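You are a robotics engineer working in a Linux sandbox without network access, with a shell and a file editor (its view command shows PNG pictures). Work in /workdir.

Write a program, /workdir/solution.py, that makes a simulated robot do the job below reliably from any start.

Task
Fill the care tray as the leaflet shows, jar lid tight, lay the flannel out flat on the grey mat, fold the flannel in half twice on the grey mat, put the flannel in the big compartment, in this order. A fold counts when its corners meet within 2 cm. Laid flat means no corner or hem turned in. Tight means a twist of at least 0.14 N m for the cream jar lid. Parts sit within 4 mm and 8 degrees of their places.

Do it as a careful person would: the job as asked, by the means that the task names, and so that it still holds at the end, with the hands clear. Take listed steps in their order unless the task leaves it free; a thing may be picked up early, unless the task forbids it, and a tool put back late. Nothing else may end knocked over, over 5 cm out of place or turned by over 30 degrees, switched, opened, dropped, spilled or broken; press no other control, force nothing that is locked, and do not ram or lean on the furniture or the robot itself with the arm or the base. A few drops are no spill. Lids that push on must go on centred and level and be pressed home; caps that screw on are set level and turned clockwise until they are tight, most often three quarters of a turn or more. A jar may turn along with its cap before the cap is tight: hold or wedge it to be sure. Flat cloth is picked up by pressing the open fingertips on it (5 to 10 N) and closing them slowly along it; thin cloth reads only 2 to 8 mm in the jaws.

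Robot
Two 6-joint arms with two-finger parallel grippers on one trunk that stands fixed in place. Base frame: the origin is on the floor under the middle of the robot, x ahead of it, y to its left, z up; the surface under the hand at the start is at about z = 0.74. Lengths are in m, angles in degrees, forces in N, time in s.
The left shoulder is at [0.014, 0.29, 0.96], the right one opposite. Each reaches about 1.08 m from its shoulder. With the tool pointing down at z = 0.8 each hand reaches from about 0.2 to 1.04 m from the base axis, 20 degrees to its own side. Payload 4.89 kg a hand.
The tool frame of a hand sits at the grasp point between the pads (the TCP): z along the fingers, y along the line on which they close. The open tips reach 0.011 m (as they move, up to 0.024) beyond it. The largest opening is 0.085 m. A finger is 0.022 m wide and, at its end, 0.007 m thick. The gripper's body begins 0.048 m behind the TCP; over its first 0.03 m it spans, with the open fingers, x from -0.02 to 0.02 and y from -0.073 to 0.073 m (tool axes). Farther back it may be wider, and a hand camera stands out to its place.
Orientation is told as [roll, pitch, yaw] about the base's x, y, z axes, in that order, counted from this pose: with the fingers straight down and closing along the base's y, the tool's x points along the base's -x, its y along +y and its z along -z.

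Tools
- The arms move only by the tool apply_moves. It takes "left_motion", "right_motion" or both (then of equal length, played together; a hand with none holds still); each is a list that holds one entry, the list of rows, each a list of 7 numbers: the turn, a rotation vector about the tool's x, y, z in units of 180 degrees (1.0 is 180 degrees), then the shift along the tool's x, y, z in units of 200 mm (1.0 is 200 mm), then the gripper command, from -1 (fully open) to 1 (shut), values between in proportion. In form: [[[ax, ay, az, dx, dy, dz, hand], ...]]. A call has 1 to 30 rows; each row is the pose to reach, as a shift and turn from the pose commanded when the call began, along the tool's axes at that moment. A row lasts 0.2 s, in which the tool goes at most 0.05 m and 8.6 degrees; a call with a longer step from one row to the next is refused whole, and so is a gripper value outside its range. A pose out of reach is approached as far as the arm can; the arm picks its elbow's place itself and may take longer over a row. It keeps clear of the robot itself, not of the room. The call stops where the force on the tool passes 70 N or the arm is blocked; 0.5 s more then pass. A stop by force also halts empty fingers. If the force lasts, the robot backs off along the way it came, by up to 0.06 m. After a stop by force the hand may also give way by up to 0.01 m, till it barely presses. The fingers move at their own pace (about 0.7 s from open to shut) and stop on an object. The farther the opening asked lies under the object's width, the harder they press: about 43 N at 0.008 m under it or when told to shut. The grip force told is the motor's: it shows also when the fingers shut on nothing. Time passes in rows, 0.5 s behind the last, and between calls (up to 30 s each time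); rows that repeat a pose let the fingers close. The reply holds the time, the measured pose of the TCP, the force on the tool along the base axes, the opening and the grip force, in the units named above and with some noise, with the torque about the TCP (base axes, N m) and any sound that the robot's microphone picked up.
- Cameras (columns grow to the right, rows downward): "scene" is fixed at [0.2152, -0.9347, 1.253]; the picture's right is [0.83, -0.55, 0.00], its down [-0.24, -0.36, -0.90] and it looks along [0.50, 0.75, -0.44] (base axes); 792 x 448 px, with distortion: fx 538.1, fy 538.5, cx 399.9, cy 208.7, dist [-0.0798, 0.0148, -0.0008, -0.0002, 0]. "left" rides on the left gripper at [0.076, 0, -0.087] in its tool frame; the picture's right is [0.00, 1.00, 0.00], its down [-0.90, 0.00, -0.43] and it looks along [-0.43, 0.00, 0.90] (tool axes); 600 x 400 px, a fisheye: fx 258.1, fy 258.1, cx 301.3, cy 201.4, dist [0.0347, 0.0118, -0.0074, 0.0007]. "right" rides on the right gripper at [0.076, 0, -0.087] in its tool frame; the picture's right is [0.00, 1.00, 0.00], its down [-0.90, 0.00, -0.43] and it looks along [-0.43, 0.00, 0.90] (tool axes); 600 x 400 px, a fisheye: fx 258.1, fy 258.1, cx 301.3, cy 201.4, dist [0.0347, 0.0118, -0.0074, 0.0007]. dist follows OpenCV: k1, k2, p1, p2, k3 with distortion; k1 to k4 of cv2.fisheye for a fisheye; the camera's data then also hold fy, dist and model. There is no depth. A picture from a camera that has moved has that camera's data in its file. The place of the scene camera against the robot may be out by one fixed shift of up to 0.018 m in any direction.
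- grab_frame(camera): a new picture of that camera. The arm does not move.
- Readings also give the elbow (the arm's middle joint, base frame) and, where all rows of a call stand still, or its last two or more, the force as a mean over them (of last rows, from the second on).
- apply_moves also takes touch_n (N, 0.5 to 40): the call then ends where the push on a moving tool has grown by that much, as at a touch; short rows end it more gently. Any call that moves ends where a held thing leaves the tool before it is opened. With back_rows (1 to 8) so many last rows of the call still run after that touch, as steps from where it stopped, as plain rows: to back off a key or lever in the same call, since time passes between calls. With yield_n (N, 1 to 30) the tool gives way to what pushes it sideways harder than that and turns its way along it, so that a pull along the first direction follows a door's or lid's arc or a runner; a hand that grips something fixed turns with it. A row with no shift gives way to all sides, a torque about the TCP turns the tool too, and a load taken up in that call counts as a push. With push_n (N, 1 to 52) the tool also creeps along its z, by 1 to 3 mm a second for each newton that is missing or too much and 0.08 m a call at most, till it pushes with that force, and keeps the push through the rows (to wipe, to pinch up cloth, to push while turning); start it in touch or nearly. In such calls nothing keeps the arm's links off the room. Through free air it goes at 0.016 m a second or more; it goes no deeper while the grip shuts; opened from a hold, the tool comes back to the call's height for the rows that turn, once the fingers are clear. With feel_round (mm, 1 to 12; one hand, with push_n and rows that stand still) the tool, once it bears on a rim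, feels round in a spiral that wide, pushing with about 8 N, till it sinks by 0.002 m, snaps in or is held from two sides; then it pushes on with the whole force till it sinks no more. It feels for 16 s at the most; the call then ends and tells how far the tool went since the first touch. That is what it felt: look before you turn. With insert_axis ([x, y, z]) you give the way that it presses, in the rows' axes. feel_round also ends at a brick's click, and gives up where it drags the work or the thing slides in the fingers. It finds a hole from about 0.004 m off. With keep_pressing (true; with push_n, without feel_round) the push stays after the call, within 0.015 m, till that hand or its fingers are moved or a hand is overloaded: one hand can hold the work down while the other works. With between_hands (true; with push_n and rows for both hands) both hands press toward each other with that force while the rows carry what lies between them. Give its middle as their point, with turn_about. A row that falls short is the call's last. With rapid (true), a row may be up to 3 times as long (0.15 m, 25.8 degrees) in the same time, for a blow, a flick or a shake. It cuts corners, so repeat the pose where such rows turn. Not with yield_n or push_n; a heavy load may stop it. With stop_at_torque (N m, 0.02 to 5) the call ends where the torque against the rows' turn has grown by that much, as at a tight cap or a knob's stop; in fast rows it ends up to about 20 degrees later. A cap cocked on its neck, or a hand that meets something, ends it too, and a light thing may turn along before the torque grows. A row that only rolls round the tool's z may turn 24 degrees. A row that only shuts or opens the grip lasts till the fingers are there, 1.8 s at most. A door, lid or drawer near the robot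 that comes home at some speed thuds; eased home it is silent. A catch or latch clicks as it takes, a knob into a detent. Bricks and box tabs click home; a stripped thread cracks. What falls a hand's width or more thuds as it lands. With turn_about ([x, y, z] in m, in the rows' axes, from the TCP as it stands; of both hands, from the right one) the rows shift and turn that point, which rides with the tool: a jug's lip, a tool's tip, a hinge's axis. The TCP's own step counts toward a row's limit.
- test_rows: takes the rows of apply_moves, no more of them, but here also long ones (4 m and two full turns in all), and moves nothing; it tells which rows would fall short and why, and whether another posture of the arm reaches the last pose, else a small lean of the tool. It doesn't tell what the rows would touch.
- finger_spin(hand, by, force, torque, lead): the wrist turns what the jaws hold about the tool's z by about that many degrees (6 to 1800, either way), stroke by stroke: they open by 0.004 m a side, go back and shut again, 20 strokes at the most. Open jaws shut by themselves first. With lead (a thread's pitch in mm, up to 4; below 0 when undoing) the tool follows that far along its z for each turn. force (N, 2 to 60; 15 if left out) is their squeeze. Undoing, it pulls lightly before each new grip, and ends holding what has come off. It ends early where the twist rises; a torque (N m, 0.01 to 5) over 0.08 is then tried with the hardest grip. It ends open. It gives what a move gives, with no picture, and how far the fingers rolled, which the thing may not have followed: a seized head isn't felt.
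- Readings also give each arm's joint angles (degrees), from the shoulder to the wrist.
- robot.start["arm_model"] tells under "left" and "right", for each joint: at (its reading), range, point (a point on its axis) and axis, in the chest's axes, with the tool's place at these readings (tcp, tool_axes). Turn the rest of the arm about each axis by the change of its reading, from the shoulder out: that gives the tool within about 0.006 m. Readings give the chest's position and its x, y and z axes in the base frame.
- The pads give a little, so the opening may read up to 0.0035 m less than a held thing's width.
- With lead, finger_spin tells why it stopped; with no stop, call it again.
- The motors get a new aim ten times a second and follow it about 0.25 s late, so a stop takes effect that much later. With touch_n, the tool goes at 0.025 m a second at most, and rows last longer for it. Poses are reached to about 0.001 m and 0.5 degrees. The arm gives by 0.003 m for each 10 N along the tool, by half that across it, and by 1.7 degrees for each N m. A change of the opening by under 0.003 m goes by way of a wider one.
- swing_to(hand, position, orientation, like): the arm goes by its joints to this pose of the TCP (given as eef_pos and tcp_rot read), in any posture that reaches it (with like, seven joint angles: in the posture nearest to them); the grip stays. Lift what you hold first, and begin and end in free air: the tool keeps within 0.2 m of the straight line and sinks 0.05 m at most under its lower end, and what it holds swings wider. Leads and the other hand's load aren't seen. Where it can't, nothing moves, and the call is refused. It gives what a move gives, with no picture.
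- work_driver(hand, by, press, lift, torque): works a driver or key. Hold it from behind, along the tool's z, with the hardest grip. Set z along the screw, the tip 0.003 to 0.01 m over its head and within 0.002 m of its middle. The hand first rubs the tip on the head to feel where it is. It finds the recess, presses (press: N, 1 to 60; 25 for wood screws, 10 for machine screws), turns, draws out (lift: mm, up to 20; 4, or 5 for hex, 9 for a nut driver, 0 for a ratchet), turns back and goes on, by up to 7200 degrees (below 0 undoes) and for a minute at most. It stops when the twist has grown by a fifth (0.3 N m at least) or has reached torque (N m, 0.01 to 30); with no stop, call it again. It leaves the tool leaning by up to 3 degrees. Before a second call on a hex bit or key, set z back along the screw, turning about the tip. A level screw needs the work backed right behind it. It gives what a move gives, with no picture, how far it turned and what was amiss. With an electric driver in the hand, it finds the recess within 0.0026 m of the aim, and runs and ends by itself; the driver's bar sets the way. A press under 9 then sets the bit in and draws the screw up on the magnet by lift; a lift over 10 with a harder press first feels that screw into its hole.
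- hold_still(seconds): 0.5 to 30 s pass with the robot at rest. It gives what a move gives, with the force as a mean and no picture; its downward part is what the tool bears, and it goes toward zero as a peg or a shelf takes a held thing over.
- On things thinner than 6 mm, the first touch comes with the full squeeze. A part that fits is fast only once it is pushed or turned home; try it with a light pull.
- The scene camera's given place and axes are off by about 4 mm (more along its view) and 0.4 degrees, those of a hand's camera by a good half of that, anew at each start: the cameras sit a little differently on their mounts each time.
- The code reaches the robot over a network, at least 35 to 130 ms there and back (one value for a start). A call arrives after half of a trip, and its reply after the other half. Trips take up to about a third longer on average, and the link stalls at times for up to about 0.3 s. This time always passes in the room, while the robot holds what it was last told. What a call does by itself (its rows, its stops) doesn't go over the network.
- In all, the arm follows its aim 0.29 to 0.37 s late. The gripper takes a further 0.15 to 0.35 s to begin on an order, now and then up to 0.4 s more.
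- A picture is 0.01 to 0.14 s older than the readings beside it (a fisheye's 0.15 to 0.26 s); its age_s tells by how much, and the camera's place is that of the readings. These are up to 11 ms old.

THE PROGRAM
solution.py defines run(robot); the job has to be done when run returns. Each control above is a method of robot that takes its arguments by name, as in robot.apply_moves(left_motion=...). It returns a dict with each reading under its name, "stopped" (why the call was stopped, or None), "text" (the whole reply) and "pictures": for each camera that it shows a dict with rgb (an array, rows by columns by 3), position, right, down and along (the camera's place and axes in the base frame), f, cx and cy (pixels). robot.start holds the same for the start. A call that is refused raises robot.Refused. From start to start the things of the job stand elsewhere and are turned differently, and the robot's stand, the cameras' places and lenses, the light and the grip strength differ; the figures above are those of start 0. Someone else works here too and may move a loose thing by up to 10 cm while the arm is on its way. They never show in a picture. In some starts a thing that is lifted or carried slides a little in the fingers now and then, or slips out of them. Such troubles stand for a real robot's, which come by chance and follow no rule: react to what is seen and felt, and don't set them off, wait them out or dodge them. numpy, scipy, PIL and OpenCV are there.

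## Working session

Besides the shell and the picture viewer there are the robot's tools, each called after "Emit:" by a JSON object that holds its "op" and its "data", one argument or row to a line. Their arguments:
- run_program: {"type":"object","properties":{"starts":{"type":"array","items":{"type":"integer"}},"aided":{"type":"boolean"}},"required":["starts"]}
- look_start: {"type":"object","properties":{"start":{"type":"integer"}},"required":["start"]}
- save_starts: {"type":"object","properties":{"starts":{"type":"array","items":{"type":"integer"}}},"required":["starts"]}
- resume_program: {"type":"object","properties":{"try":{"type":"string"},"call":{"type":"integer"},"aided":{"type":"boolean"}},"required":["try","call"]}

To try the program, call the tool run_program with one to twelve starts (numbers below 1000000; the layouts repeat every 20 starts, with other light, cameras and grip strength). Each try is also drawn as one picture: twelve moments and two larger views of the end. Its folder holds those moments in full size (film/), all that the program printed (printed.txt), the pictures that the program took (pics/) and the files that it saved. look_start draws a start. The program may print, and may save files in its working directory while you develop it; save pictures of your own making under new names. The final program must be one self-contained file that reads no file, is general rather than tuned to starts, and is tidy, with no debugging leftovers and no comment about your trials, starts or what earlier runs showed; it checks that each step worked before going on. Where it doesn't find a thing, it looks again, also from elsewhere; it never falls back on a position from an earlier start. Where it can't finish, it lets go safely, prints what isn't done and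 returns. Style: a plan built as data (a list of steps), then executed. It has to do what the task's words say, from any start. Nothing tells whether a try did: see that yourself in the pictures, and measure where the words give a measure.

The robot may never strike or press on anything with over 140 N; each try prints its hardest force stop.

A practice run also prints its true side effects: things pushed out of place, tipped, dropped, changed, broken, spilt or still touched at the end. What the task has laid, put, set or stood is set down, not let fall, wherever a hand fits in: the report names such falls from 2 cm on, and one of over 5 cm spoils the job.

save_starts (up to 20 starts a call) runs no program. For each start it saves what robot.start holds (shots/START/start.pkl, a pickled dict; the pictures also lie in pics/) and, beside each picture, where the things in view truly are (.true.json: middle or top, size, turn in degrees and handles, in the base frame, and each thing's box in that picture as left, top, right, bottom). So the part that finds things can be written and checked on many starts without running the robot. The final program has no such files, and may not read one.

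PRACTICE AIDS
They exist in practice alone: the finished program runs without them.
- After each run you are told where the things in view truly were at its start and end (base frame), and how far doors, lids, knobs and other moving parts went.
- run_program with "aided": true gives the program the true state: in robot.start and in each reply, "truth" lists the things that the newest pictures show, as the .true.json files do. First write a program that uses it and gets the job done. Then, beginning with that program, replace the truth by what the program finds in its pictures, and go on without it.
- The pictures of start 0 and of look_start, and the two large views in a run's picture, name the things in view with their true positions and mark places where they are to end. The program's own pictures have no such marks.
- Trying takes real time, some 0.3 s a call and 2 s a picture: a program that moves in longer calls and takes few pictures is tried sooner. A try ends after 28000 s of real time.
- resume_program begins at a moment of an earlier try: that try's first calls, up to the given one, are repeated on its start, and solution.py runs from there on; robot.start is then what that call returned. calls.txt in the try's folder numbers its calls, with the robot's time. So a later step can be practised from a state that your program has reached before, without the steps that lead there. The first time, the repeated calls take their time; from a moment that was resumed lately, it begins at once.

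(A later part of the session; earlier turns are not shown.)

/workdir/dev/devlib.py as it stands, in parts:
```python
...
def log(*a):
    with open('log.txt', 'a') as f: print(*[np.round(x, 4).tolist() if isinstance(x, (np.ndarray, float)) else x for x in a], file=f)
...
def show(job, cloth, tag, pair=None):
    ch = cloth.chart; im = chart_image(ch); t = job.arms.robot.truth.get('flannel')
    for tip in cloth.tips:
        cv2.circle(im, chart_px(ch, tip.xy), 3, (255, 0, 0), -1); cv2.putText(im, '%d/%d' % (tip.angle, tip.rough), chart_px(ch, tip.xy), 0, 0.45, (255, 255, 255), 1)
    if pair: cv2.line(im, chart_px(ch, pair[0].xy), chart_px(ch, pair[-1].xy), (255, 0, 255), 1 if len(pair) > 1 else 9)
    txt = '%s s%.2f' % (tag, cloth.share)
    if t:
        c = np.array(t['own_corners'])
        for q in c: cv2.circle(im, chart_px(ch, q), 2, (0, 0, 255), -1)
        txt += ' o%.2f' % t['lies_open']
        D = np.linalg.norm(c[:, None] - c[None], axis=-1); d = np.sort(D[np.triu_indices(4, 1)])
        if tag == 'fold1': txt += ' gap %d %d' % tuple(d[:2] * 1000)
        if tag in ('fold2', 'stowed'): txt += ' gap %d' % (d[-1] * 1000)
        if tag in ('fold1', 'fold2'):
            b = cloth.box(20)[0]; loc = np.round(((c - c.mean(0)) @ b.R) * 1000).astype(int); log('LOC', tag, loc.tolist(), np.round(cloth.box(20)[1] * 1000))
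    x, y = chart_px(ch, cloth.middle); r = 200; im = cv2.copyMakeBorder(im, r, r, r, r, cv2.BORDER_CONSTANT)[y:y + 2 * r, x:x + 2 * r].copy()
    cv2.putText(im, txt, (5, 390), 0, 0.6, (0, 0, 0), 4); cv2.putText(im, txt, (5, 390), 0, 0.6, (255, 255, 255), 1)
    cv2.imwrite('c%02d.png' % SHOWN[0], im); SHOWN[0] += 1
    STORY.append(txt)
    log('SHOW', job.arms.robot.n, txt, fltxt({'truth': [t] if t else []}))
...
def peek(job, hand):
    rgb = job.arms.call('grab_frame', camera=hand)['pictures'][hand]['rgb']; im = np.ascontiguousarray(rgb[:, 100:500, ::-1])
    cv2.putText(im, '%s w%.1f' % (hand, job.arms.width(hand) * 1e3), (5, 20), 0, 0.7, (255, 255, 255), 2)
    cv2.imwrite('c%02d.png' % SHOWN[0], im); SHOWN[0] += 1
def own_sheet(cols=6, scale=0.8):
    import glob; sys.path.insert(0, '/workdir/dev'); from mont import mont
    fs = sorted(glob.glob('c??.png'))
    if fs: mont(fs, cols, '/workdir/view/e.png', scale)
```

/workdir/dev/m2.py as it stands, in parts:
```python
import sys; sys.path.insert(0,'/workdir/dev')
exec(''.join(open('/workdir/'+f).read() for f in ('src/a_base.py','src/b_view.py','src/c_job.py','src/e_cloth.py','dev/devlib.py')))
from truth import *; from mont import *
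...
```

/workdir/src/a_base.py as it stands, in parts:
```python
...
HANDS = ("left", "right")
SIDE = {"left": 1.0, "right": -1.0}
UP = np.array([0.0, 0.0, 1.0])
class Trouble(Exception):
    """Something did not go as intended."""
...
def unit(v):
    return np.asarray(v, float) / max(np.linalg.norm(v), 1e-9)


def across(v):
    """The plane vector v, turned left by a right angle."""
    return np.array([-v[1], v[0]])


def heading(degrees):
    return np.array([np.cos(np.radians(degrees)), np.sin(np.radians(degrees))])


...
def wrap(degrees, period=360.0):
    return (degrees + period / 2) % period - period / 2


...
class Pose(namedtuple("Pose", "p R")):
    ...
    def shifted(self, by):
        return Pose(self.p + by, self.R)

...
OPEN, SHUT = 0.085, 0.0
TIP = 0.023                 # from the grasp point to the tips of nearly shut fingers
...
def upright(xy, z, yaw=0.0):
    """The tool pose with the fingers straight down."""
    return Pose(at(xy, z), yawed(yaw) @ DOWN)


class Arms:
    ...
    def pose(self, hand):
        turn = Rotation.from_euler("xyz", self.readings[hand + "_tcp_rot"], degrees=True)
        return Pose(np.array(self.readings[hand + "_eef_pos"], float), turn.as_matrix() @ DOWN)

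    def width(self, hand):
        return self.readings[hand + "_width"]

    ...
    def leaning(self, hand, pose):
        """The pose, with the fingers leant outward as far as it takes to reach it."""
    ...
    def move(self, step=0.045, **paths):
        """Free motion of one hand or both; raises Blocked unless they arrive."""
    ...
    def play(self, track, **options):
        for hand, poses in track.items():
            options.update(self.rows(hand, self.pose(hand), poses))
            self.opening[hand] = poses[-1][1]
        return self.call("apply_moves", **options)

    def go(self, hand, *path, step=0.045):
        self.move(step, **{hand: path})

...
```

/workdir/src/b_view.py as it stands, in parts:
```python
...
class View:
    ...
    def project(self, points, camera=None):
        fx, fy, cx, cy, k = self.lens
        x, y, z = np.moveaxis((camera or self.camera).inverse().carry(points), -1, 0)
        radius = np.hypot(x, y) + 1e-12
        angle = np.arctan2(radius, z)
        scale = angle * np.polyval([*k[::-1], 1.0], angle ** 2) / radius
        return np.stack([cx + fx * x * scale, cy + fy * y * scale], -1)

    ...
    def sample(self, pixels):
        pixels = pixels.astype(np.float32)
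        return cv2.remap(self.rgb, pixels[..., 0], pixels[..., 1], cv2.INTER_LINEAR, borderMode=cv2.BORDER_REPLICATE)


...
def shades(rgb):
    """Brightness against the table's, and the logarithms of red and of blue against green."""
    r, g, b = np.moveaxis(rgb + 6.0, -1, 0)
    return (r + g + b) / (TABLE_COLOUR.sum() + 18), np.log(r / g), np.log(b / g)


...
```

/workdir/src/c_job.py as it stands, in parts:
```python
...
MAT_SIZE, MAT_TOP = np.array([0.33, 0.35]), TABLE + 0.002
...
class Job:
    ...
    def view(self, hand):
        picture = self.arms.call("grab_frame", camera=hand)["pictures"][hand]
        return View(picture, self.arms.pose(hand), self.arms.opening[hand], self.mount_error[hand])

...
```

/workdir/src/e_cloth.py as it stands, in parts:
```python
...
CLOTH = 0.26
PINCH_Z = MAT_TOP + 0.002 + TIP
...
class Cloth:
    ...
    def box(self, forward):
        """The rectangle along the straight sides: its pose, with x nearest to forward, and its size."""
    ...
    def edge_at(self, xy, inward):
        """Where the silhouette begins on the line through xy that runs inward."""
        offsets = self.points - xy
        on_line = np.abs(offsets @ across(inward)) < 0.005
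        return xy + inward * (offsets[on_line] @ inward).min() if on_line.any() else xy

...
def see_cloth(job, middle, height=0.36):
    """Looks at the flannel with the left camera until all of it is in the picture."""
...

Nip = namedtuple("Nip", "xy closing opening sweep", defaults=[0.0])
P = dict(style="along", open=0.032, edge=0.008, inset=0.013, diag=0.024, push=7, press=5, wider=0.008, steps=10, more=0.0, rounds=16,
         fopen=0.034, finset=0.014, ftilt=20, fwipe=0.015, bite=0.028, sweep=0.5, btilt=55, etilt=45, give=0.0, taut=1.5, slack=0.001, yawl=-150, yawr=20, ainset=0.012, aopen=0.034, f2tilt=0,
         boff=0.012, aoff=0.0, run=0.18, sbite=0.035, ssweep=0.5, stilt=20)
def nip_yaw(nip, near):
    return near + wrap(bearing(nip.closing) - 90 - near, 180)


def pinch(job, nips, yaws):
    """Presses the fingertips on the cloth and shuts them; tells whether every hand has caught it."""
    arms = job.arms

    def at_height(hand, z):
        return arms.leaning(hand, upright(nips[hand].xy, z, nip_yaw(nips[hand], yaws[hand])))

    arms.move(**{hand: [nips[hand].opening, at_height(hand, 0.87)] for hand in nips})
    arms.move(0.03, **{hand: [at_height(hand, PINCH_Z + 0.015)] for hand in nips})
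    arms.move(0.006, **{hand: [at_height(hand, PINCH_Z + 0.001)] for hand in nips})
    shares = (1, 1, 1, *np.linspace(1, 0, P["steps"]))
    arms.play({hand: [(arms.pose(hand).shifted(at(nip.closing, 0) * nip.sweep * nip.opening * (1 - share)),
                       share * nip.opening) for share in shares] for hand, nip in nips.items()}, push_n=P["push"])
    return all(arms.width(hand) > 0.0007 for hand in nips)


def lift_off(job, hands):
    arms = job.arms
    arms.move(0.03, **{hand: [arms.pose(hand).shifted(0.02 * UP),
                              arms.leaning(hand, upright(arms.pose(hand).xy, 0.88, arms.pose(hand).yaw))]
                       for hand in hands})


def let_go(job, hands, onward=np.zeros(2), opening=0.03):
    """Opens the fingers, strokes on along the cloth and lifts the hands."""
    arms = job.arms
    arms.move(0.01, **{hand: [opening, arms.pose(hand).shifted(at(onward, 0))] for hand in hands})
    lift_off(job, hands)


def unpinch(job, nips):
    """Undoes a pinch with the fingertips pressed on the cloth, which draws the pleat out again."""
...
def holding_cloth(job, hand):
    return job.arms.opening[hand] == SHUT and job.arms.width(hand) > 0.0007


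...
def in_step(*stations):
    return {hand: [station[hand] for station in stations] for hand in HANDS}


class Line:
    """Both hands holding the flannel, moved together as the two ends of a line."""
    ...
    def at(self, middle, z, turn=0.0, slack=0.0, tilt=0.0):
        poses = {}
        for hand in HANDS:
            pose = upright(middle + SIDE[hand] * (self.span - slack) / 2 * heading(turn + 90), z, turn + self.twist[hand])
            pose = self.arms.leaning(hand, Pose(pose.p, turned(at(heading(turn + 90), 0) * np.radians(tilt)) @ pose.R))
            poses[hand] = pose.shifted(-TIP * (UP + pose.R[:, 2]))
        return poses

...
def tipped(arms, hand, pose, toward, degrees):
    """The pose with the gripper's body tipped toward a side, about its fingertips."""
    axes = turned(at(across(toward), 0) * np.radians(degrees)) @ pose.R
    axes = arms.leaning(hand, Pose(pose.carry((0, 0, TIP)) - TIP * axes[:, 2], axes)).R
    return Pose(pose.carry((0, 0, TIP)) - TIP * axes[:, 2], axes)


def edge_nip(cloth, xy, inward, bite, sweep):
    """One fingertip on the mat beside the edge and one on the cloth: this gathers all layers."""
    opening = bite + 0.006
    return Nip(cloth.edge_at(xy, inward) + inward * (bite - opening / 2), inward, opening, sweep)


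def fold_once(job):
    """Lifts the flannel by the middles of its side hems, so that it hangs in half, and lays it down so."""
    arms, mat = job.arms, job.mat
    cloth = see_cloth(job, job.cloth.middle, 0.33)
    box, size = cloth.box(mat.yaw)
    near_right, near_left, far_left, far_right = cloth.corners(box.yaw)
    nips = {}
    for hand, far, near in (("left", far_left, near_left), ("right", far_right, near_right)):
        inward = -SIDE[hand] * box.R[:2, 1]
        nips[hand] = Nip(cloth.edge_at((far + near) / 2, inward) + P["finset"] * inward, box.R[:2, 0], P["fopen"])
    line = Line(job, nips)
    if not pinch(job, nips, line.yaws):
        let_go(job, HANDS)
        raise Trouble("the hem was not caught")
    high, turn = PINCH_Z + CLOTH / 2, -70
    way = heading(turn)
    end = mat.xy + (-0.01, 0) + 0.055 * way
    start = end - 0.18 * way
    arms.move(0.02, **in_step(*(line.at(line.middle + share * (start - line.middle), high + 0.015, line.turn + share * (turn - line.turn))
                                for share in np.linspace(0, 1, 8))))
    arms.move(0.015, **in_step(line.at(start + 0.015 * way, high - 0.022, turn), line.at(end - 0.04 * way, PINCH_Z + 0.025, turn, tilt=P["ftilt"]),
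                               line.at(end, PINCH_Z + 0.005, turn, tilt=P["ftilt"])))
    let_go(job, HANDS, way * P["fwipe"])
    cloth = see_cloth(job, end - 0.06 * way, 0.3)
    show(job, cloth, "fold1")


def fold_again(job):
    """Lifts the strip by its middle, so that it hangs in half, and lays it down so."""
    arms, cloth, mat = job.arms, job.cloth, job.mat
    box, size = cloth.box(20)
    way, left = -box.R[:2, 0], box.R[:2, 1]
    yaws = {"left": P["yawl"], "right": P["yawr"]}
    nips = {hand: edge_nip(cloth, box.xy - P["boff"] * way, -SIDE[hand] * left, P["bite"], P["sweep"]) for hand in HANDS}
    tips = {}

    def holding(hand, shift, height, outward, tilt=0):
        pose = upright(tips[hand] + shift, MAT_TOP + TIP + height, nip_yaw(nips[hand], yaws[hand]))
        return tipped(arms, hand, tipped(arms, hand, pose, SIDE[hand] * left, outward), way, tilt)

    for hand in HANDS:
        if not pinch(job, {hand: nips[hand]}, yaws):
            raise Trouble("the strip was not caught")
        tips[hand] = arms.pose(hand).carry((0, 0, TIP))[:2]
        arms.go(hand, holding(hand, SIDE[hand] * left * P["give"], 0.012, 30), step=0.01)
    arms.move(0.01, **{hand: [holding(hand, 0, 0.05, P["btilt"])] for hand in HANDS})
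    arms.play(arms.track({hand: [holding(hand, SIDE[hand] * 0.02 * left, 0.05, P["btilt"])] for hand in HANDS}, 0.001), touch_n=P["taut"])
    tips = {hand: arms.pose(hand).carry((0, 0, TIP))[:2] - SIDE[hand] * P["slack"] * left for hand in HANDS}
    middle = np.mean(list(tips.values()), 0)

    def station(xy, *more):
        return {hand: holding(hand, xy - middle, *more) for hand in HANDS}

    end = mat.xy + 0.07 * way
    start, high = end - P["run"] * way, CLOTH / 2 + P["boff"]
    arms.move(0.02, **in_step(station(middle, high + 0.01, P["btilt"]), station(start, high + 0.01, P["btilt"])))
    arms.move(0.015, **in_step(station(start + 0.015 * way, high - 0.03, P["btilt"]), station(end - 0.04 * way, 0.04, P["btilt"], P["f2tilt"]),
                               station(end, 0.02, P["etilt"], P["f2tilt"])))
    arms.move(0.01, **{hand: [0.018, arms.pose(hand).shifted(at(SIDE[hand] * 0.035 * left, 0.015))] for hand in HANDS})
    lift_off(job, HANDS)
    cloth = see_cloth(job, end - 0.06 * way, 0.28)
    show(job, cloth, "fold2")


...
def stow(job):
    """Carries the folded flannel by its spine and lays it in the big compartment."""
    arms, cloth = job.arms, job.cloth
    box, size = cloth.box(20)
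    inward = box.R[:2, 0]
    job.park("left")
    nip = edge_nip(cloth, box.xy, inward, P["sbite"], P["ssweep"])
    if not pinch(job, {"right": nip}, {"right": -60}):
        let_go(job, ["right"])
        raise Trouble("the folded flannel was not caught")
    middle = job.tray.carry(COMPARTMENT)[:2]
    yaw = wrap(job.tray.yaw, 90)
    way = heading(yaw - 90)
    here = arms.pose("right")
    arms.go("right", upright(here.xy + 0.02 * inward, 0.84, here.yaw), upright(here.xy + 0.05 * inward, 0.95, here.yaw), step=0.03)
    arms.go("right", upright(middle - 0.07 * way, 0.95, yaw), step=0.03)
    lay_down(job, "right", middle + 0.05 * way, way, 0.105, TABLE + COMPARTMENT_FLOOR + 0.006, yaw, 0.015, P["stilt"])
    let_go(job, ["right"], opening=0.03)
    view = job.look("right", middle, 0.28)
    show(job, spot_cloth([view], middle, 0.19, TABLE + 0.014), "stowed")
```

Emit:
{"op": "resume_program", "data": {
  "try": "017_start20",
  "call": 35,
  "aided": true
}}

```text
start 20: the program ran to its end; ended at 241 s after 62 calls; force stops 0; side effects: none; picture: runs/020_start20/film.png
truly, at the start (base frame, m): care tray middle [0.859, -0.38, 0.756], turned -175.0 degrees; black polish tin middle [0.532, -0.501, 0.751], turned 137.0 degrees; brown polish tin middle [0.39, -0.377, 0.751], turned -32.0 degrees; suede block middle [0.604, -0.297, 0.753], turned -93.0 degrees; horsehair brush middle [0.678, -0.524, 0.756], turned -179.0 degrees; shoe cream jar middle [0.683, -0.407, 0.762], turned 66.0 degrees; cream jar lid middle [0.658, -0.208, 0.747], turned -106.0 degrees; flannel middle [0.67, 0.299, 0.759], its own corners [[0.569, 0.283, 0.743], [0.67, 0.268, 0.741], [0.777, 0.274, 0.741], [0.64, 0.371, 0.741]], 24% lying open; grey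 mat top [0.628, 0.045, 0.742], turned -90.0 degrees; big compartment top [0.852, -0.308, 0.746], turned -175.0 degrees; leaflet middle [0.892, 0.071, 0.873], turned -89.0 degrees; heel trim middle [0.601, -0.653, 0.756], turned -90.0 degrees; heel lift middle [0.685, -0.653, 0.752], turned -90.0 degrees; heel block middle [0.517, -0.653, 0.754], turned -90.0 degrees
truly, at the end (base frame, m): care tray middle [0.859, -0.38, 0.756], turned -175.0 degrees; black polish tin middle [0.532, -0.501, 0.751], turned 137.0 degrees; brown polish tin middle [0.39, -0.377, 0.751], turned -32.0 degrees; suede block middle [0.604, -0.297, 0.753], turned -93.0 degrees; horsehair brush middle [0.678, -0.524, 0.756], turned -179.0 degrees; shoe cream jar middle [0.683, -0.407, 0.762], turned 66.0 degrees; cream jar lid middle [0.658, -0.208, 0.747], turned -106.0 degrees; flannel middle [0.614, 0.044, 0.745], its own corners [[0.504, -0.059, 0.743], [0.74, -0.09, 0.746], [0.747, 0.173, 0.743], [0.486, 0.175, 0.748]], 93% lying open; grey mat top [0.628, 0.045, 0.742], turned -90.0 degrees; big compartment top [0.852, -0.308, 0.746], turned -175.0 degrees; leaflet middle [0.892, 0.071, 0.873], turned -89.0 degrees; heel block middle [0.517, -0.653, 0.754], turned -90.0 degrees; heel trim middle [0.601, -0.653, 0.756], turned -90.0 degrees; steel shank middle [0.568, -0.731, 0.772], turned -90.0 degrees; heel lift middle [0.685, -0.653, 0.752], turned -90.0 degrees; parts board middle [0.643, -0.735, 0.765], turned -90.0 degrees
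before [246. 254. 242. 230.] [0. 0. 3. 0.]
v0 [255. 261. 258. 248.] [0. 6. 3. 2.]
v1 [262. 245. 245. 265.] [0. 0. 0. 6.]
v2 [266. 260. 258. 263.] [0. 6. 1. 2.]
v3 [264. 258. 263. 264.] [0. 3. 0. 2.]
v4 [235. 238. 263. 261.] [0. 3. 0. 5.]
```

View /workdir/view/e.png

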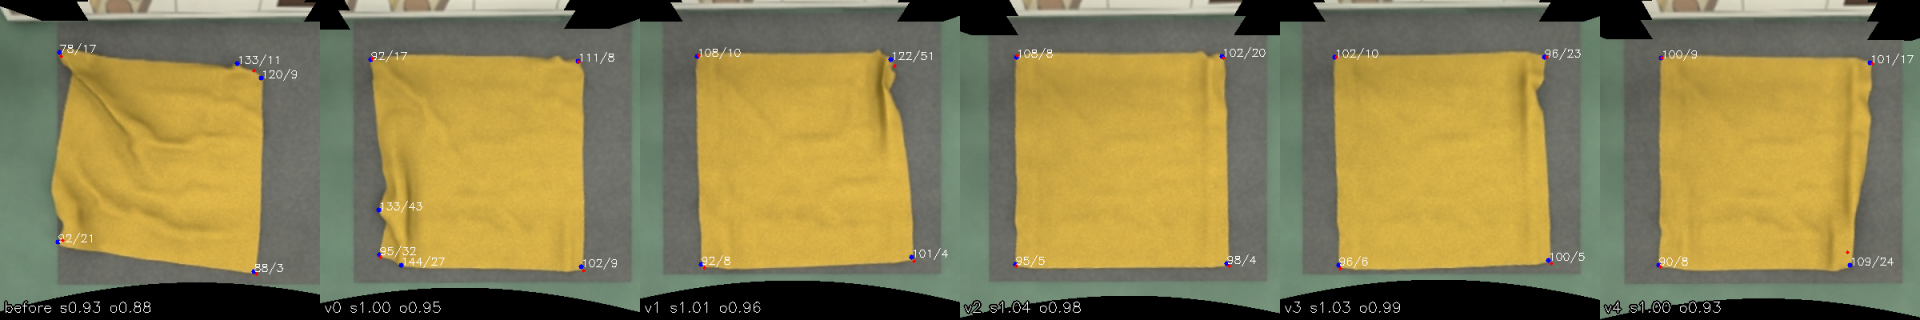

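```bash
cd /workdir; grep SHOW runs/020_start20/log.txt | cut -c1-30; python3 - <<'E'
s=open('src/e_cloth.py').read()
s=s.replace('Nip = namedtuple("Nip", "xy closing opening sweep", defaults=[0.0])','Nip = namedtuple("Nip", "xy closing opening sweep tilt", defaults=[0.0, 0.0])')
s=s.replace('''        return arms.leaning(hand, upright(nips[hand].xy, z, nip_yaw(nips[hand], yaws[hand])))
''','''        nip = nips[hand]
        return tipped(arms, hand, upright(nip.xy, z, nip_yaw(nip, yaws[hand])), -nip.closing, nip.tilt)
''')
s=s.replace('''    return Nip(cloth.edge_at(xy, inward) + inward * (bite - opening / 2), inward, opening, sweep)''','''    return Nip(cloth.edge_at(xy, inward) + inward * (bite - opening / 2), inward, opening, sweep, P["ntilt"])''')
s=s.replace('press=5, wider=0.008, steps=10, more=0.0,','press=7, wider=0.008, steps=10, more=0.3, ntilt=3,')
open('src/e_cloth.py','w').write(s)
E
cat > dev/exp.py <<'E'
job.cloth = see_cloth(job, job.mat.xy); fold_once(job); print(robot.n, STORY)
cloth = job.cloth; box, size = cloth.box(20)
for along, tilt in ((0.085, 0), (0.0, 3), (-0.085, 6)):
    P['ntilt'] = tilt
    nip = edge_nip(cloth, box.xy + along * box.R[:2, 0], -box.R[:2, 1], 0.028, 0.5)
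    pinch(job, {'left': nip}, {'left': 20}); w = arms.width('left'); p = arms.pose('left')
    arms.go('left', p.shifted(at(-0.01 * box.R[:2, 1], 0.03)), step=0.01); peek(job, 'left'); print(tilt, w, arms.width('left'))
    arms.go('left', p, step=0.01); unpinch(job, {'left': nip})
    cloth = see_cloth(job, cloth.middle, 0.25); show(job, cloth, 'fold1')
E
sed -i 's/def own_sheet(cols=6/def own_sheet(cols=4/' dev/devlib.py; dev/mk t8
```

```text
SHOW 2 before s0.93 o0.88 FL [
SHOW 14 v0 s1.00 o0.95 FL [[0.
SHOW 26 v1 s1.01 o0.96 FL [[0.
SHOW 38 v2 s1.04 o0.98 FL [[0.
SHOW 50 v3 s1.03 o0.99 FL [[0.
SHOW 62 v4 s1.00 o0.93 FL [[0.
```

Emit:
{"op": "resume_program", "data": {
  "try": "020_start20",
  "call": 84,
  "aided": true
}}

```text
start 20: the program ran to its end; ended at 319 s after 56 calls; force stops 0; side effects: none; picture: runs/021_start20/film.png
truly, at the start (base frame, m): care tray middle [0.859, -0.38, 0.756], turned -175.0 degrees; black polish tin middle [0.532, -0.501, 0.751], turned 137.0 degrees; brown polish tin middle [0.39, -0.377, 0.751], turned -32.0 degrees; suede block middle [0.604, -0.297, 0.753], turned -93.0 degrees; horsehair brush middle [0.678, -0.524, 0.756], turned -179.0 degrees; shoe cream jar middle [0.683, -0.407, 0.762], turned 66.0 degrees; cream jar lid middle [0.658, -0.208, 0.747], turned -106.0 degrees; flannel middle [0.67, 0.299, 0.759], its own corners [[0.569, 0.283, 0.743], [0.67, 0.268, 0.741], [0.777, 0.274, 0.741], [0.64, 0.371, 0.741]], 24% lying open; grey mat top [0.628, 0.045, 0.742], turned -90.0 degrees; big compartment top [0.852, -0.308, 0.746], turned -175.0 degrees; leaflet middle [0.892, 0.071, 0.873], turned -89.0 degrees; heel trim middle [0.601, -0.653, 0.756], turned -90.0 degrees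; heel lift middle [0.685, -0.653, 0.752], turned -90.0 degrees; heel block middle [0.517, -0.653, 0.754], turned -90.0 degrees
truly, at the end (base frame, m): care tray middle [0.859, -0.38, 0.756], turned -175.0 degrees; black polish tin middle [0.532, -0.501, 0.751], turned 137.0 degrees; brown polish tin middle [0.39, -0.377, 0.751], turned -32.0 degrees; suede block middle [0.604, -0.297, 0.753], turned -93.0 degrees; horsehair brush middle [0.678, -0.524, 0.756], turned -179.0 degrees; shoe cream jar middle [0.683, -0.407, 0.762], turned 66.0 degrees; cream jar lid middle [0.658, -0.208, 0.747], turned -106.0 degrees; flannel middle [0.611, 0.059, 0.746], its own corners [[0.468, 0.087, 0.743], [0.472, 0.069, 0.743], [0.703, 0.155, 0.745], [0.712, 0.16, 0.75]], 48% lying open; grey mat top [0.628, 0.045, 0.742], turned -90.0 degrees; big compartment top [0.852, -0.308, 0.746], turned -175.0 degrees; leaflet middle [0.892, 0.071, 0.873], turned -89.0 degrees; heel block middle [0.517, -0.653, 0.754], turned -90.0 degrees; heel trim middle [0.601, -0.653, 0.756], turned -90.0 degrees; steel shank middle [0.568, -0.731, 0.772], turned -90.0 degrees; heel lift middle [0.685, -0.653, 0.752], turned -90.0 degrees; parts board middle [0.643, -0.735, 0.765], turned -90.0 degrees
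17 ['fold1 s0.53 o0.50 gap 4 5']
0 0.0028 0.0025
3 0.0023 0.0023
6 0.0078 0.0076
```

View /workdir/view/e.png

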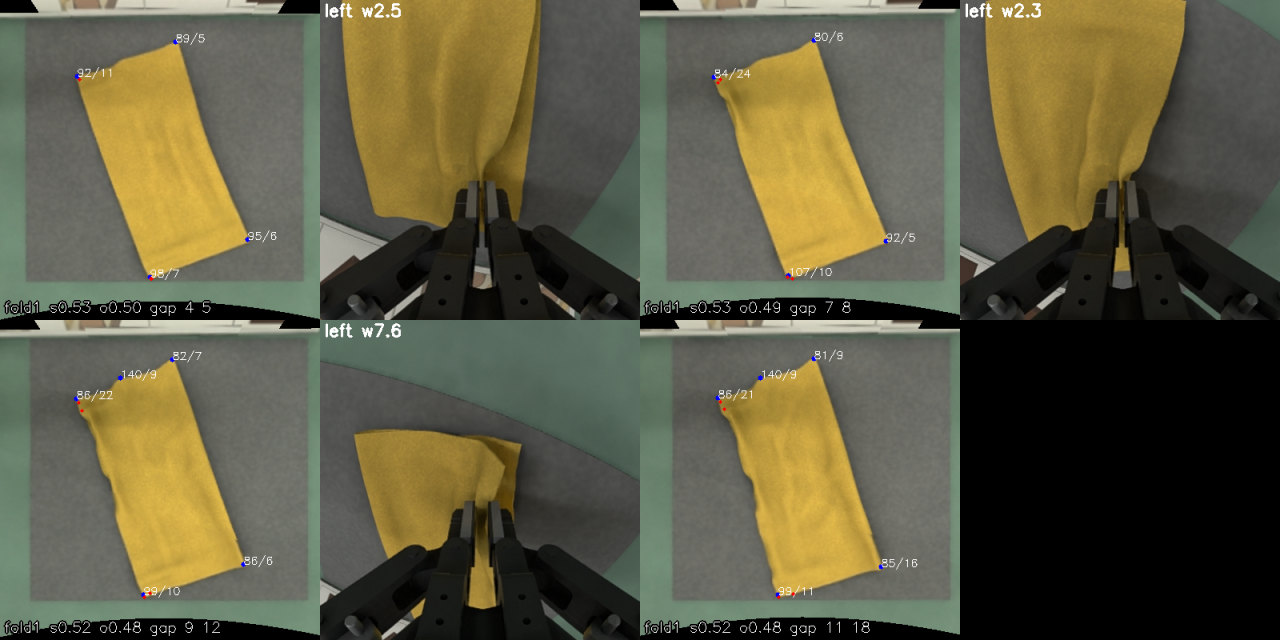

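```bash
cd /workdir
cat > dev/exp.py <<'E'
def gather(hand, edge, inward, outer, inner, until, tilt, push, yaw, travel=True):
    # outer/inner: pad positions measured inward from the edge; the inner finger stays, the outer closes to `until`
    op = inner - outer
    def pose(z, o): return tipped(arms, hand, upright(edge + inward * (inner - o / 2), z, nip_yaw(Nip(0, inward, 0), yaw)), -inward, tilt)
    if travel: arms.go(hand, op, pose(0.83, op)); arms.go(hand, pose(PINCH_Z + 0.015, op), step=0.03)
    else: arms.go(hand, arms.pose(hand).shifted(0.008 * UP), op, pose(PINCH_Z + 0.008, op), pose(PINCH_Z + 0.008, op), pose(PINCH_Z + 0.008, op), step=0.01)
    arms.go(hand, pose(PINCH_Z + 0.001, op), step=0.005); p = arms.pose(hand)
    n = int((op - until) / 0.0034) + 1
    arms.play({hand: [(p.shifted(at(inward, 0) * (op - o) / 2), o) for o in [op] * 4 + list(np.linspace(op, until, n)) + [until]]}, push_n=push)
def left_behind(hand, edge, inward):
    v = job.view(hand); toward = unit(v.camera.xy - arms.pose(hand).xy); toward = across(inward) * np.sign(across(inward) @ toward)
    pts = np.array([at(edge + inward * a + toward * b, MAT_TOP + .002) for a in (0.003, 0.006) for b in (0.012, 0.018, 0.024)])
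    return (shades(v.sample(v.project(pts)[None]))[2] < -0.47).mean()
cloth = see_cloth(job, job.mat.xy); box, size = cloth.box(20); inward = -box.R[:2, 1]
def double(edge, tilt=1.5, push=8):
    gather('left', edge, inward, -0.004, 0.036, 0.02, 0, 6, 20); gather('left', edge, inward, 0.008, 0.038, 0.0, tilt, push, 20, False)
def plough(edge, tilt, push): gather('left', edge, inward, -0.006, 0.028, 0.0, tilt, push, 20)
for along, f in ((0.09, double), (0.0, double), (-0.09, lambda e: double(e, 1, 14)), (0.045, lambda e: plough(e, 2, 16)), (-0.045, lambda e: plough(e, 2.5, 8))):
    edge = cloth.edge_at(box.xy + along * box.R[:2, 0], inward); f(edge); w = arms.width('left'); p = arms.pose('left')
    arms.go('left', p.shifted(at(0.005 * inward, 0.025)), step=0.01); peek(job, 'left'); print(along, w, arms.width('left'), left_behind('left', edge, inward))
    arms.go('left', p, step=0.01); unpinch(job, {'left': Nip(0, inward, 0.034, 0.5)})
cloth = see_cloth(job, cloth.middle, 0.25); show(job, cloth, 'fold1')
E
sed -i 's/def own_sheet(cols=4/def own_sheet(cols=6/' dev/devlib.py; dev/mk t8
```

```text
(no output)
```

Emit:
{"op": "resume_program", "data": {
  "try": "021_start20",
  "call": 100,
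  "aided": true
}}

```text
start 20: the program ran to its end; ended at 362 s after 65 calls; force stops 0; side effects: none; picture: runs/022_start20/film.png
truly, at the start (base frame, m): care tray middle [0.859, -0.38, 0.756], turned -175.0 degrees; black polish tin middle [0.532, -0.501, 0.751], turned 137.0 degrees; brown polish tin middle [0.39, -0.377, 0.751], turned -32.0 degrees; suede block middle [0.604, -0.297, 0.753], turned -93.0 degrees; horsehair brush middle [0.678, -0.524, 0.756], turned -179.0 degrees; shoe cream jar middle [0.683, -0.407, 0.762], turned 66.0 degrees; cream jar lid middle [0.658, -0.208, 0.747], turned -106.0 degrees; flannel middle [0.67, 0.299, 0.759], its own corners [[0.569, 0.283, 0.743], [0.67, 0.268, 0.741], [0.777, 0.274, 0.741], [0.64, 0.371, 0.741]], 24% lying open; grey mat top [0.628, 0.045, 0.742], turned -90.0 degrees; big compartment top [0.852, -0.308, 0.746], turned -175.0 degrees; leaflet middle [0.892, 0.071, 0.873], turned -89.0 degrees; heel trim middle [0.601, -0.653, 0.756], turned -90.0 degrees; heel lift middle [0.685, -0.653, 0.752], turned -90.0 degrees; heel block middle [0.517, -0.653, 0.754], turned -90.0 degrees
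truly, at the end (base frame, m): care tray middle [0.859, -0.38, 0.756], turned -175.0 degrees; black polish tin middle [0.532, -0.501, 0.751], turned 137.0 degrees; brown polish tin middle [0.39, -0.377, 0.751], turned -32.0 degrees; suede block middle [0.604, -0.297, 0.753], turned -93.0 degrees; horsehair brush middle [0.678, -0.524, 0.756], turned -179.0 degrees; shoe cream jar middle [0.683, -0.407, 0.762], turned 66.0 degrees; cream jar lid middle [0.658, -0.208, 0.747], turned -106.0 degrees; flannel middle [0.612, 0.06, 0.747], its own corners [[0.472, 0.069, 0.743], [0.487, 0.054, 0.743], [0.713, 0.148, 0.743], [0.713, 0.161, 0.754]], 46% lying open; grey mat top [0.628, 0.045, 0.742], turned -90.0 degrees; big compartment top [0.852, -0.308, 0.746], turned -175.0 degrees; leaflet middle [0.892, 0.071, 0.873], turned -89.0 degrees; heel block middle [0.517, -0.653, 0.754], turned -90.0 degrees; heel trim middle [0.601, -0.653, 0.756], turned -90.0 degrees; steel shank middle [0.568, -0.731, 0.772], turned -90.0 degrees; heel lift middle [0.685, -0.653, 0.752], turned -90.0 degrees; parts board middle [0.643, -0.735, 0.765], turned -90.0 degrees
0.09 0.0032 0.0032 0.0
0.0 0.0028 0.0028 0.0
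-0.09 0.0073 0.0037 0.0
0.045 0.0063 0.0067 0.0
-0.045 0.0086 0.0086 0.0
```

View /workdir/view/e.png

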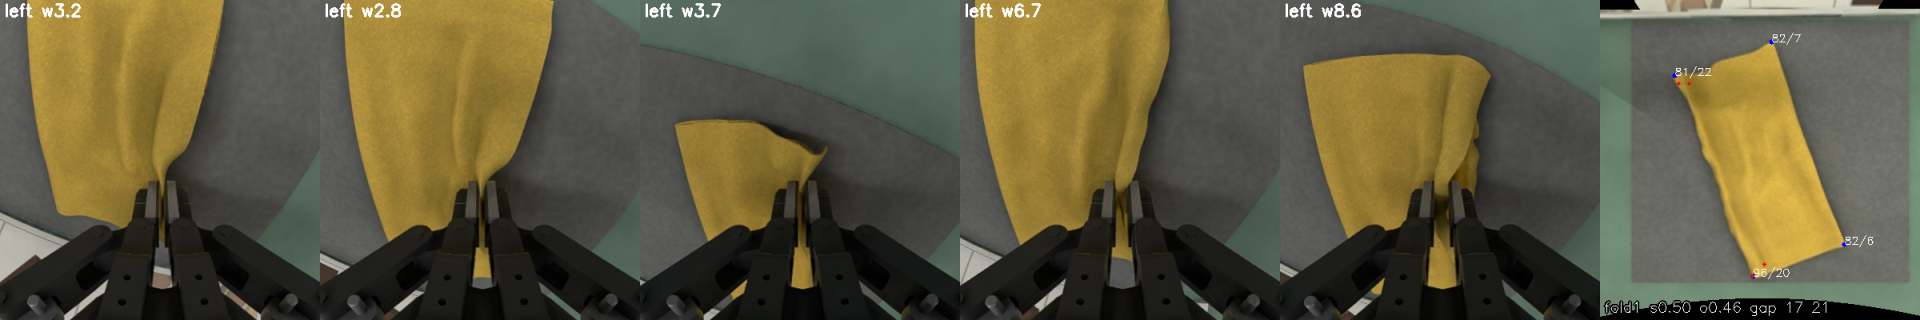

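```bash
cd /workdir; python3 - <<'E'
s=open('src/e_cloth.py').read()
a=s.index('def pinch('); b=s.index('def lift_off(')
s=s[:a]+'''def pinch(job, nips, yaws, until=SHUT, hover=0.87):
    """Presses the fingertips on the cloth and shuts them; tells whether every hand has caught it."""
    arms = job.arms

    def at_height(hand, z):
        nip = nips[hand]
        return tipped(arms, hand, upright(nip.xy, z, nip_yaw(nip, yaws[hand])), -nip.closing, nip.tilt)

    arms.move(**{hand: [nips[hand].opening, at_height(hand, hover)] for hand in nips})
    arms.move(0.03, **{hand: [at_height(hand, min(hover, PINCH_Z + 0.015))] for hand in nips})
    arms.move(0.005, **{hand: [at_height(hand, PINCH_Z + 0.001)] for hand in nips})
    count = int((min(nip.opening for nip in nips.values()) - until) / 0.0033) + 1
    arms.play({hand: [(arms.pose(hand).shifted(at(nip.closing, 0) * nip.sweep * (nip.opening - opening)), opening)
                      for opening in [nip.opening] * 3 + [*np.linspace(nip.opening, until, count), until]]
               for hand, nip in nips.items()}, push_n=P["push"])
    return all(holding_cloth(job, hand) for hand in nips)


'''+s[b:]
a=s.index('def edge_nip('); b=s.index('def fold_once(')
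s=s[:a]+'''def pinch_layers(job, hand, edge, inward, yaw, bite, twice=True):
    """Gathers all layers at an edge: the first nip bares the lowest layer, and the second takes it along."""
    def nip(outer, inner, tilt):
        return {hand: Nip(edge + inward * (outer + inner) / 2, inward, inner - outer, 0.5, tilt)}

    if not twice:
        return pinch(job, nip(-0.006, bite, 2), {hand: yaw})
    pinch(job, nip(-0.004, bite - 0.002, 0), {hand: yaw}, until=bite - 0.018)
    job.arms.go(hand, job.arms.pose(hand).shifted(0.008 * UP))
    return pinch(job, nip(0.007, bite, 1.5), {hand: yaw}, hover=PINCH_Z + 0.008)


'''+s[b:]
s=s.replace('''    nips = {hand: edge_nip(cloth, box.xy - P["boff"] * way, -SIDE[hand] * left, P["bite"], P["sweep"]) for hand in HANDS}
    tips = {}
''','''    tips = {}
''').replace('''MAT_TOP + TIP + height, nip_yaw(nips[hand], yaws[hand]))''','''MAT_TOP + TIP + height, yaws[hand])''')
s=s.replace('''    yaws = {"left": P["yawl"], "right": P["yawr"]}
''','''    yaws = {"left": wrap(box.yaw + P["yawl"]), "right": box.yaw}
''').replace('yawl=-150','yawl=180, lbite=0.035, rbite=0.028, rtwice=False, stwice=True, first=45')
s=s.replace('''        if not pinch(job, {hand: nips[hand]}, yaws):
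''','''        inward = -SIDE[hand] * left
        edge = cloth.edge_at(box.xy - P["boff"] * way, inward)
        if not pinch_layers(job, hand, edge, inward, yaws[hand], P[hand[0] + "bite"], hand == "left" or P["rtwice"]):
''').replace('''P["give"], 0.012, 30), step=0.01)''','''P["give"], 0.012, P["first"]), step=0.01)''')
s=s.replace('''    nip = edge_nip(cloth, box.xy, inward, P["sbite"], P["ssweep"])
    if not pinch(job, {"right": nip}, {"right": -60}):''','''    if not pinch_layers(job, "right", cloth.edge_at(box.xy, inward), inward, -60, P["sbite"], P["stwice"]):''')
s=s.replace('push=7, press=7','push=8, press=7')
open('src/e_cloth.py','w').write(s)
s=open('dev/devlib.py').read()
s=s.replace("if tag in ('fold1', 'fold2'):","if tag in ('fold1', 'fold2', 'stowed'):").replace("b = cloth.box(20)[0];","b = cloth.box(20 if tag != 'stowed' else wrap(job.tray.yaw, 90) + 90)[0];").replace("log('LOC', tag, loc.tolist(), np.round(cloth.box(20)[1] * 1000))","log('LOC', tag, loc.tolist(), np.round(cloth.box(20)[1] * 1000)); STORY.append(str(loc.tolist()).replace(' ', ''))")
open('dev/devlib.py','w').write(s)
E
sed -n '/^def fold_again/,/^def lay_down/p' src/e_cloth.py | head -22
cat > dev/exp.py <<'E'
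job.cloth = see_cloth(job, job.mat.xy, 0.3); fold_again(job); print(robot.n); stow(job); print(STORY)
E
sed -i 's/^    arms.move(0.015, \*\*in_step(station(start + 0.015/    peek(job, "left"); peek(job, "right")\n&/' src/e_cloth.py; dev/mk t8
```

```text
def fold_again(job):
    """Lifts the strip by its middle, so that it hangs in half, and lays it down so."""
    arms, cloth, mat = job.arms, job.cloth, job.mat
    box, size = cloth.box(20)
    way, left = -box.R[:2, 0], box.R[:2, 1]
    yaws = {"left": wrap(box.yaw + P["yawl"]), "right": box.yaw}
    tips = {}

    def holding(hand, shift, height, outward, tilt=0):
        pose = upright(tips[hand] + shift, MAT_TOP + TIP + height, yaws[hand])
        return tipped(arms, hand, tipped(arms, hand, pose, SIDE[hand] * left, outward), way, tilt)

    for hand in HANDS:
        inward = -SIDE[hand] * left
        edge = cloth.edge_at(box.xy - P["boff"] * way, inward)
        if not pinch_layers(job, hand, edge, inward, yaws[hand], P[hand[0] + "bite"], hand == "left" or P["rtwice"]):
            raise Trouble("the strip was not caught")
        tips[hand] = arms.pose(hand).carry((0, 0, TIP))[:2]
        arms.go(hand, holding(hand, SIDE[hand] * left * P["give"], 0.012, P["first"]), step=0.01)
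    arms.move(0.01, **{hand: [holding(hand, 0, 0.05, P["btilt"])] for hand in HANDS})
    arms.play(arms.track({hand: [holding(hand, SIDE[hand] * 0.02 * left, 0.05, P["btilt"])] for hand in HANDS}, 0.001), touch_n=P["taut"])
    tips = {hand: arms.pose(hand).carry((0, 0, TIP))[:2] - SIDE[hand] * P["slack"] * left for hand in HANDS}
```

Emit:
{"op": "resume_program", "data": {
  "try": "021_start20",
  "call": 100,
  "aided": true
}}

```text
start 20: the program ran to its end; ended at 355 s after 48 calls; force stops 0; side effects: none; picture: runs/023_start20/film.png
truly, at the start (base frame, m): care tray middle [0.859, -0.38, 0.756], turned -175.0 degrees; black polish tin middle [0.532, -0.501, 0.751], turned 137.0 degrees; brown polish tin middle [0.39, -0.377, 0.751], turned -32.0 degrees; suede block middle [0.604, -0.297, 0.753], turned -93.0 degrees; horsehair brush middle [0.678, -0.524, 0.756], turned -179.0 degrees; shoe cream jar middle [0.683, -0.407, 0.762], turned 66.0 degrees; cream jar lid middle [0.658, -0.208, 0.747], turned -106.0 degrees; flannel middle [0.67, 0.299, 0.759], its own corners [[0.569, 0.283, 0.743], [0.67, 0.268, 0.741], [0.777, 0.274, 0.741], [0.64, 0.371, 0.741]], 24% lying open; grey mat top [0.628, 0.045, 0.742], turned -90.0 degrees; big compartment top [0.852, -0.308, 0.746], turned -175.0 degrees; leaflet middle [0.892, 0.071, 0.873], turned -89.0 degrees; heel trim middle [0.601, -0.653, 0.756], turned -90.0 degrees; heel lift middle [0.685, -0.653, 0.752], turned -90.0 degrees; heel block middle [0.517, -0.653, 0.754], turned -90.0 degrees
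truly, at the end (base frame, m): care tray middle [0.859, -0.38, 0.756], turned -175.0 degrees; black polish tin middle [0.532, -0.501, 0.751], turned 137.0 degrees; brown polish tin middle [0.39, -0.377, 0.751], turned -32.0 degrees; suede block middle [0.604, -0.297, 0.753], turned -93.0 degrees; horsehair brush middle [0.678, -0.524, 0.756], turned -179.0 degrees; shoe cream jar middle [0.683, -0.407, 0.762], turned 66.0 degrees; cream jar lid middle [0.658, -0.208, 0.747], turned -106.0 degrees; flannel middle [0.855, -0.311, 0.755], its own corners [[0.795, -0.298, 0.747], [0.798, -0.258, 0.748], [0.787, -0.249, 0.752], [0.801, -0.248, 0.753]], 24% lying open; grey mat top [0.628, 0.045, 0.742], turned -90.0 degrees; big compartment top [0.852, -0.308, 0.746], turned -175.0 degrees; right blue pump middle [0.579, 0.587, 0.781], turned -180.0 degrees; left blue pump middle [0.668, 0.587, 0.781], turned -180.0 degrees; pulp toe form middle [0.756, 0.566, 0.755], turned -180.0 degrees; drying sachet middle [0.756, 0.475, 0.748], turned -90.0 degrees; leaflet middle [0.892, 0.071, 0.873], turned -89.0 degrees; heel tip middle [0.769, -0.653, 0.758], turned -90.0 degrees
30
['[[-6,6,-7],[3,-6,2],[-15,3,5],[18,-3,0]]', 'fold2 s0.26 o0.25 gap 33', '[[-35,0,-3],[5,-3,-2],[14,8,2],[15,-6,3]]', 'stowed s0.26 o0.24 gap 50']
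```

View /workdir/view/e.png

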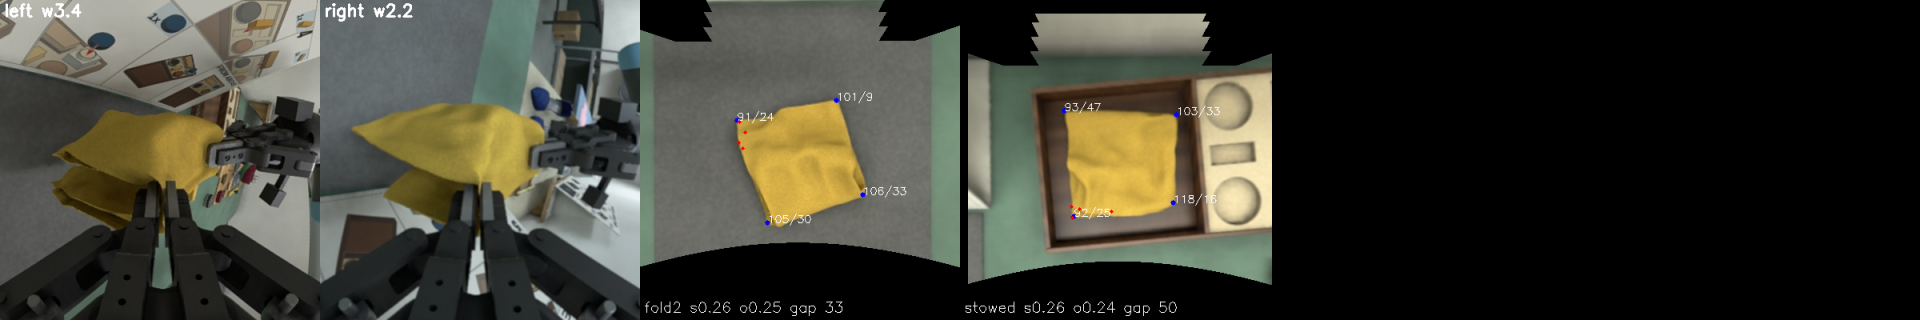

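```bash
cd /workdir; sed -i '/peek(job, "left"); peek(job, "right")/d' src/e_cloth.py
cat >> src/e_cloth.py <<'E'


def hang_in_half(job, line, end, turn, way):
    arms = job.arms
    high = PINCH_Z + CLOTH / 2
    start = end - P["run"] * way
    arms.move(0.02, **in_step(*(line.at(line.middle + share * (start - line.middle), high + 0.015, line.turn + share * (turn - line.turn))
                                for share in np.linspace(0, 1, 8))))
    if P["peek"]: peek(job, "left")
    tilt = P["ftilt"] * np.sign(way @ heading(turn))
    arms.move(0.015, **in_step(line.at(start + 0.015 * way, high - 0.022, turn), line.at(end - 0.04 * way, PINCH_Z + 0.025, turn, tilt=tilt),
                               line.at(end, PINCH_Z + P["fend"], turn, tilt=tilt)))
    let_go(job, HANDS, way * P["fwipe"])


def fold_two(job):
    arms, cloth, mat = job.arms, job.cloth, job.mat
    box, size = cloth.box(20)
    along, left = box.R[:2, 0], box.R[:2, 1]
    middle = box.xy + P["aoff"] * along
    edge = cloth.edge_at(middle, -left)
    if P["bare"]:
        outer, inner = 0.008, P["binner"]
        pinch(job, {"left": Nip(edge - left * (outer + inner) / 2, -left, inner - outer, 0.5)}, {"left": 20}, until=inner - outer - P["bare"])
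        arms.go("left", arms.pose("left").shifted(0.03 * UP))
        if P["peek"]: peek(job, "left")
        lift_off(job, ["left"])
    nips = {"left": Nip(edge - P["linset"] * left, along, P["aopen"]), "right": Nip(cloth.edge_at(middle, left) + P["rinset"] * left, along, P["aopen"])}
    line = Line(job, nips)
    if not pinch(job, nips, line.yaws):
        raise Trouble("the strip was not caught")
    way = -heading(line.turn)
    end = mat.xy + 0.07 * way
    hang_in_half(job, line, end, line.turn, way)
    cloth = see_cloth(job, end - 0.06 * way, 0.28)
    show(job, cloth, "fold2")
E
sed -i 's/^P = dict(/P = dict(peek=True, fend=0.008, bare=0.018, binner=0.045, linset=0.003, rinset=0.008, /' src/e_cloth.py
cat > dev/exp.py <<'E'
job.cloth = see_cloth(job, job.mat.xy, 0.3); fold_two(job); print(robot.n, STORY)
E
dev/mk t8
```

```text
(no output)
```

Emit:
{"op": "resume_program", "data": {
  "try": "021_start20",
  "call": 100,
  "aided": true
}}

```text
start 20: the program ran to its end; ended at 267 s after 9 calls; force stops 0; side effects: none; picture: runs/024_start20/film.png
truly, at the start (base frame, m): care tray middle [0.859, -0.38, 0.756], turned -175.0 degrees; black polish tin middle [0.532, -0.501, 0.751], turned 137.0 degrees; brown polish tin middle [0.39, -0.377, 0.751], turned -32.0 degrees; suede block middle [0.604, -0.297, 0.753], turned -93.0 degrees; horsehair brush middle [0.678, -0.524, 0.756], turned -179.0 degrees; shoe cream jar middle [0.683, -0.407, 0.762], turned 66.0 degrees; cream jar lid middle [0.658, -0.208, 0.747], turned -106.0 degrees; flannel middle [0.67, 0.299, 0.759], its own corners [[0.569, 0.283, 0.743], [0.67, 0.268, 0.741], [0.777, 0.274, 0.741], [0.64, 0.371, 0.741]], 24% lying open; grey mat top [0.628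, 0.045, 0.742], turned -90.0 degrees; big compartment top [0.852, -0.308, 0.746], turned -175.0 degrees; leaflet middle [0.892, 0.071, 0.873], turned -89.0 degrees; heel trim middle [0.601, -0.653, 0.756], turned -90.0 degrees; heel lift middle [0.685, -0.653, 0.752], turned -90.0 degrees; heel block middle [0.517, -0.653, 0.754], turned -90.0 degrees
truly, at the end (base frame, m): care tray middle [0.859, -0.38, 0.756], turned -175.0 degrees; black polish tin middle [0.532, -0.501, 0.751], turned 137.0 degrees; brown polish tin middle [0.39, -0.377, 0.751], turned -32.0 degrees; suede block middle [0.604, -0.297, 0.753], turned -93.0 degrees; horsehair brush middle [0.678, -0.524, 0.756], turned -179.0 degrees; shoe cream jar middle [0.683, -0.407, 0.762], turned 66.0 degrees; cream jar lid middle [0.658, -0.208, 0.747], turned -106.0 degrees; flannel middle [0.613, 0.051, 0.746], its own corners [[0.471, 0.068, 0.749], [0.468, 0.062, 0.743], [0.717, 0.153, 0.746], [0.713, 0.151, 0.75]], 50% lying open; grey mat top [0.628, 0.045, 0.742], turned -90.0 degrees; big compartment top [0.852, -0.308, 0.746], turned -175.0 degrees; leaflet middle [0.892, 0.071, 0.873], turned -89.0 degrees; heel block middle [0.517, -0.653, 0.754], turned -90.0 degrees; heel trim middle [0.601, -0.653, 0.756], turned -90.0 degrees; steel shank middle [0.568, -0.731, 0.772], turned -90.0 degrees; heel lift middle [0.685, -0.653, 0.752], turned -90.0 degrees; drying sachet middle [0.756, 0.475, 0.748], turned -90.0 degrees
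TROUBLE stopped in row 1 (left hand): the held thing left the tool; the commanded pose is now the measured one
```

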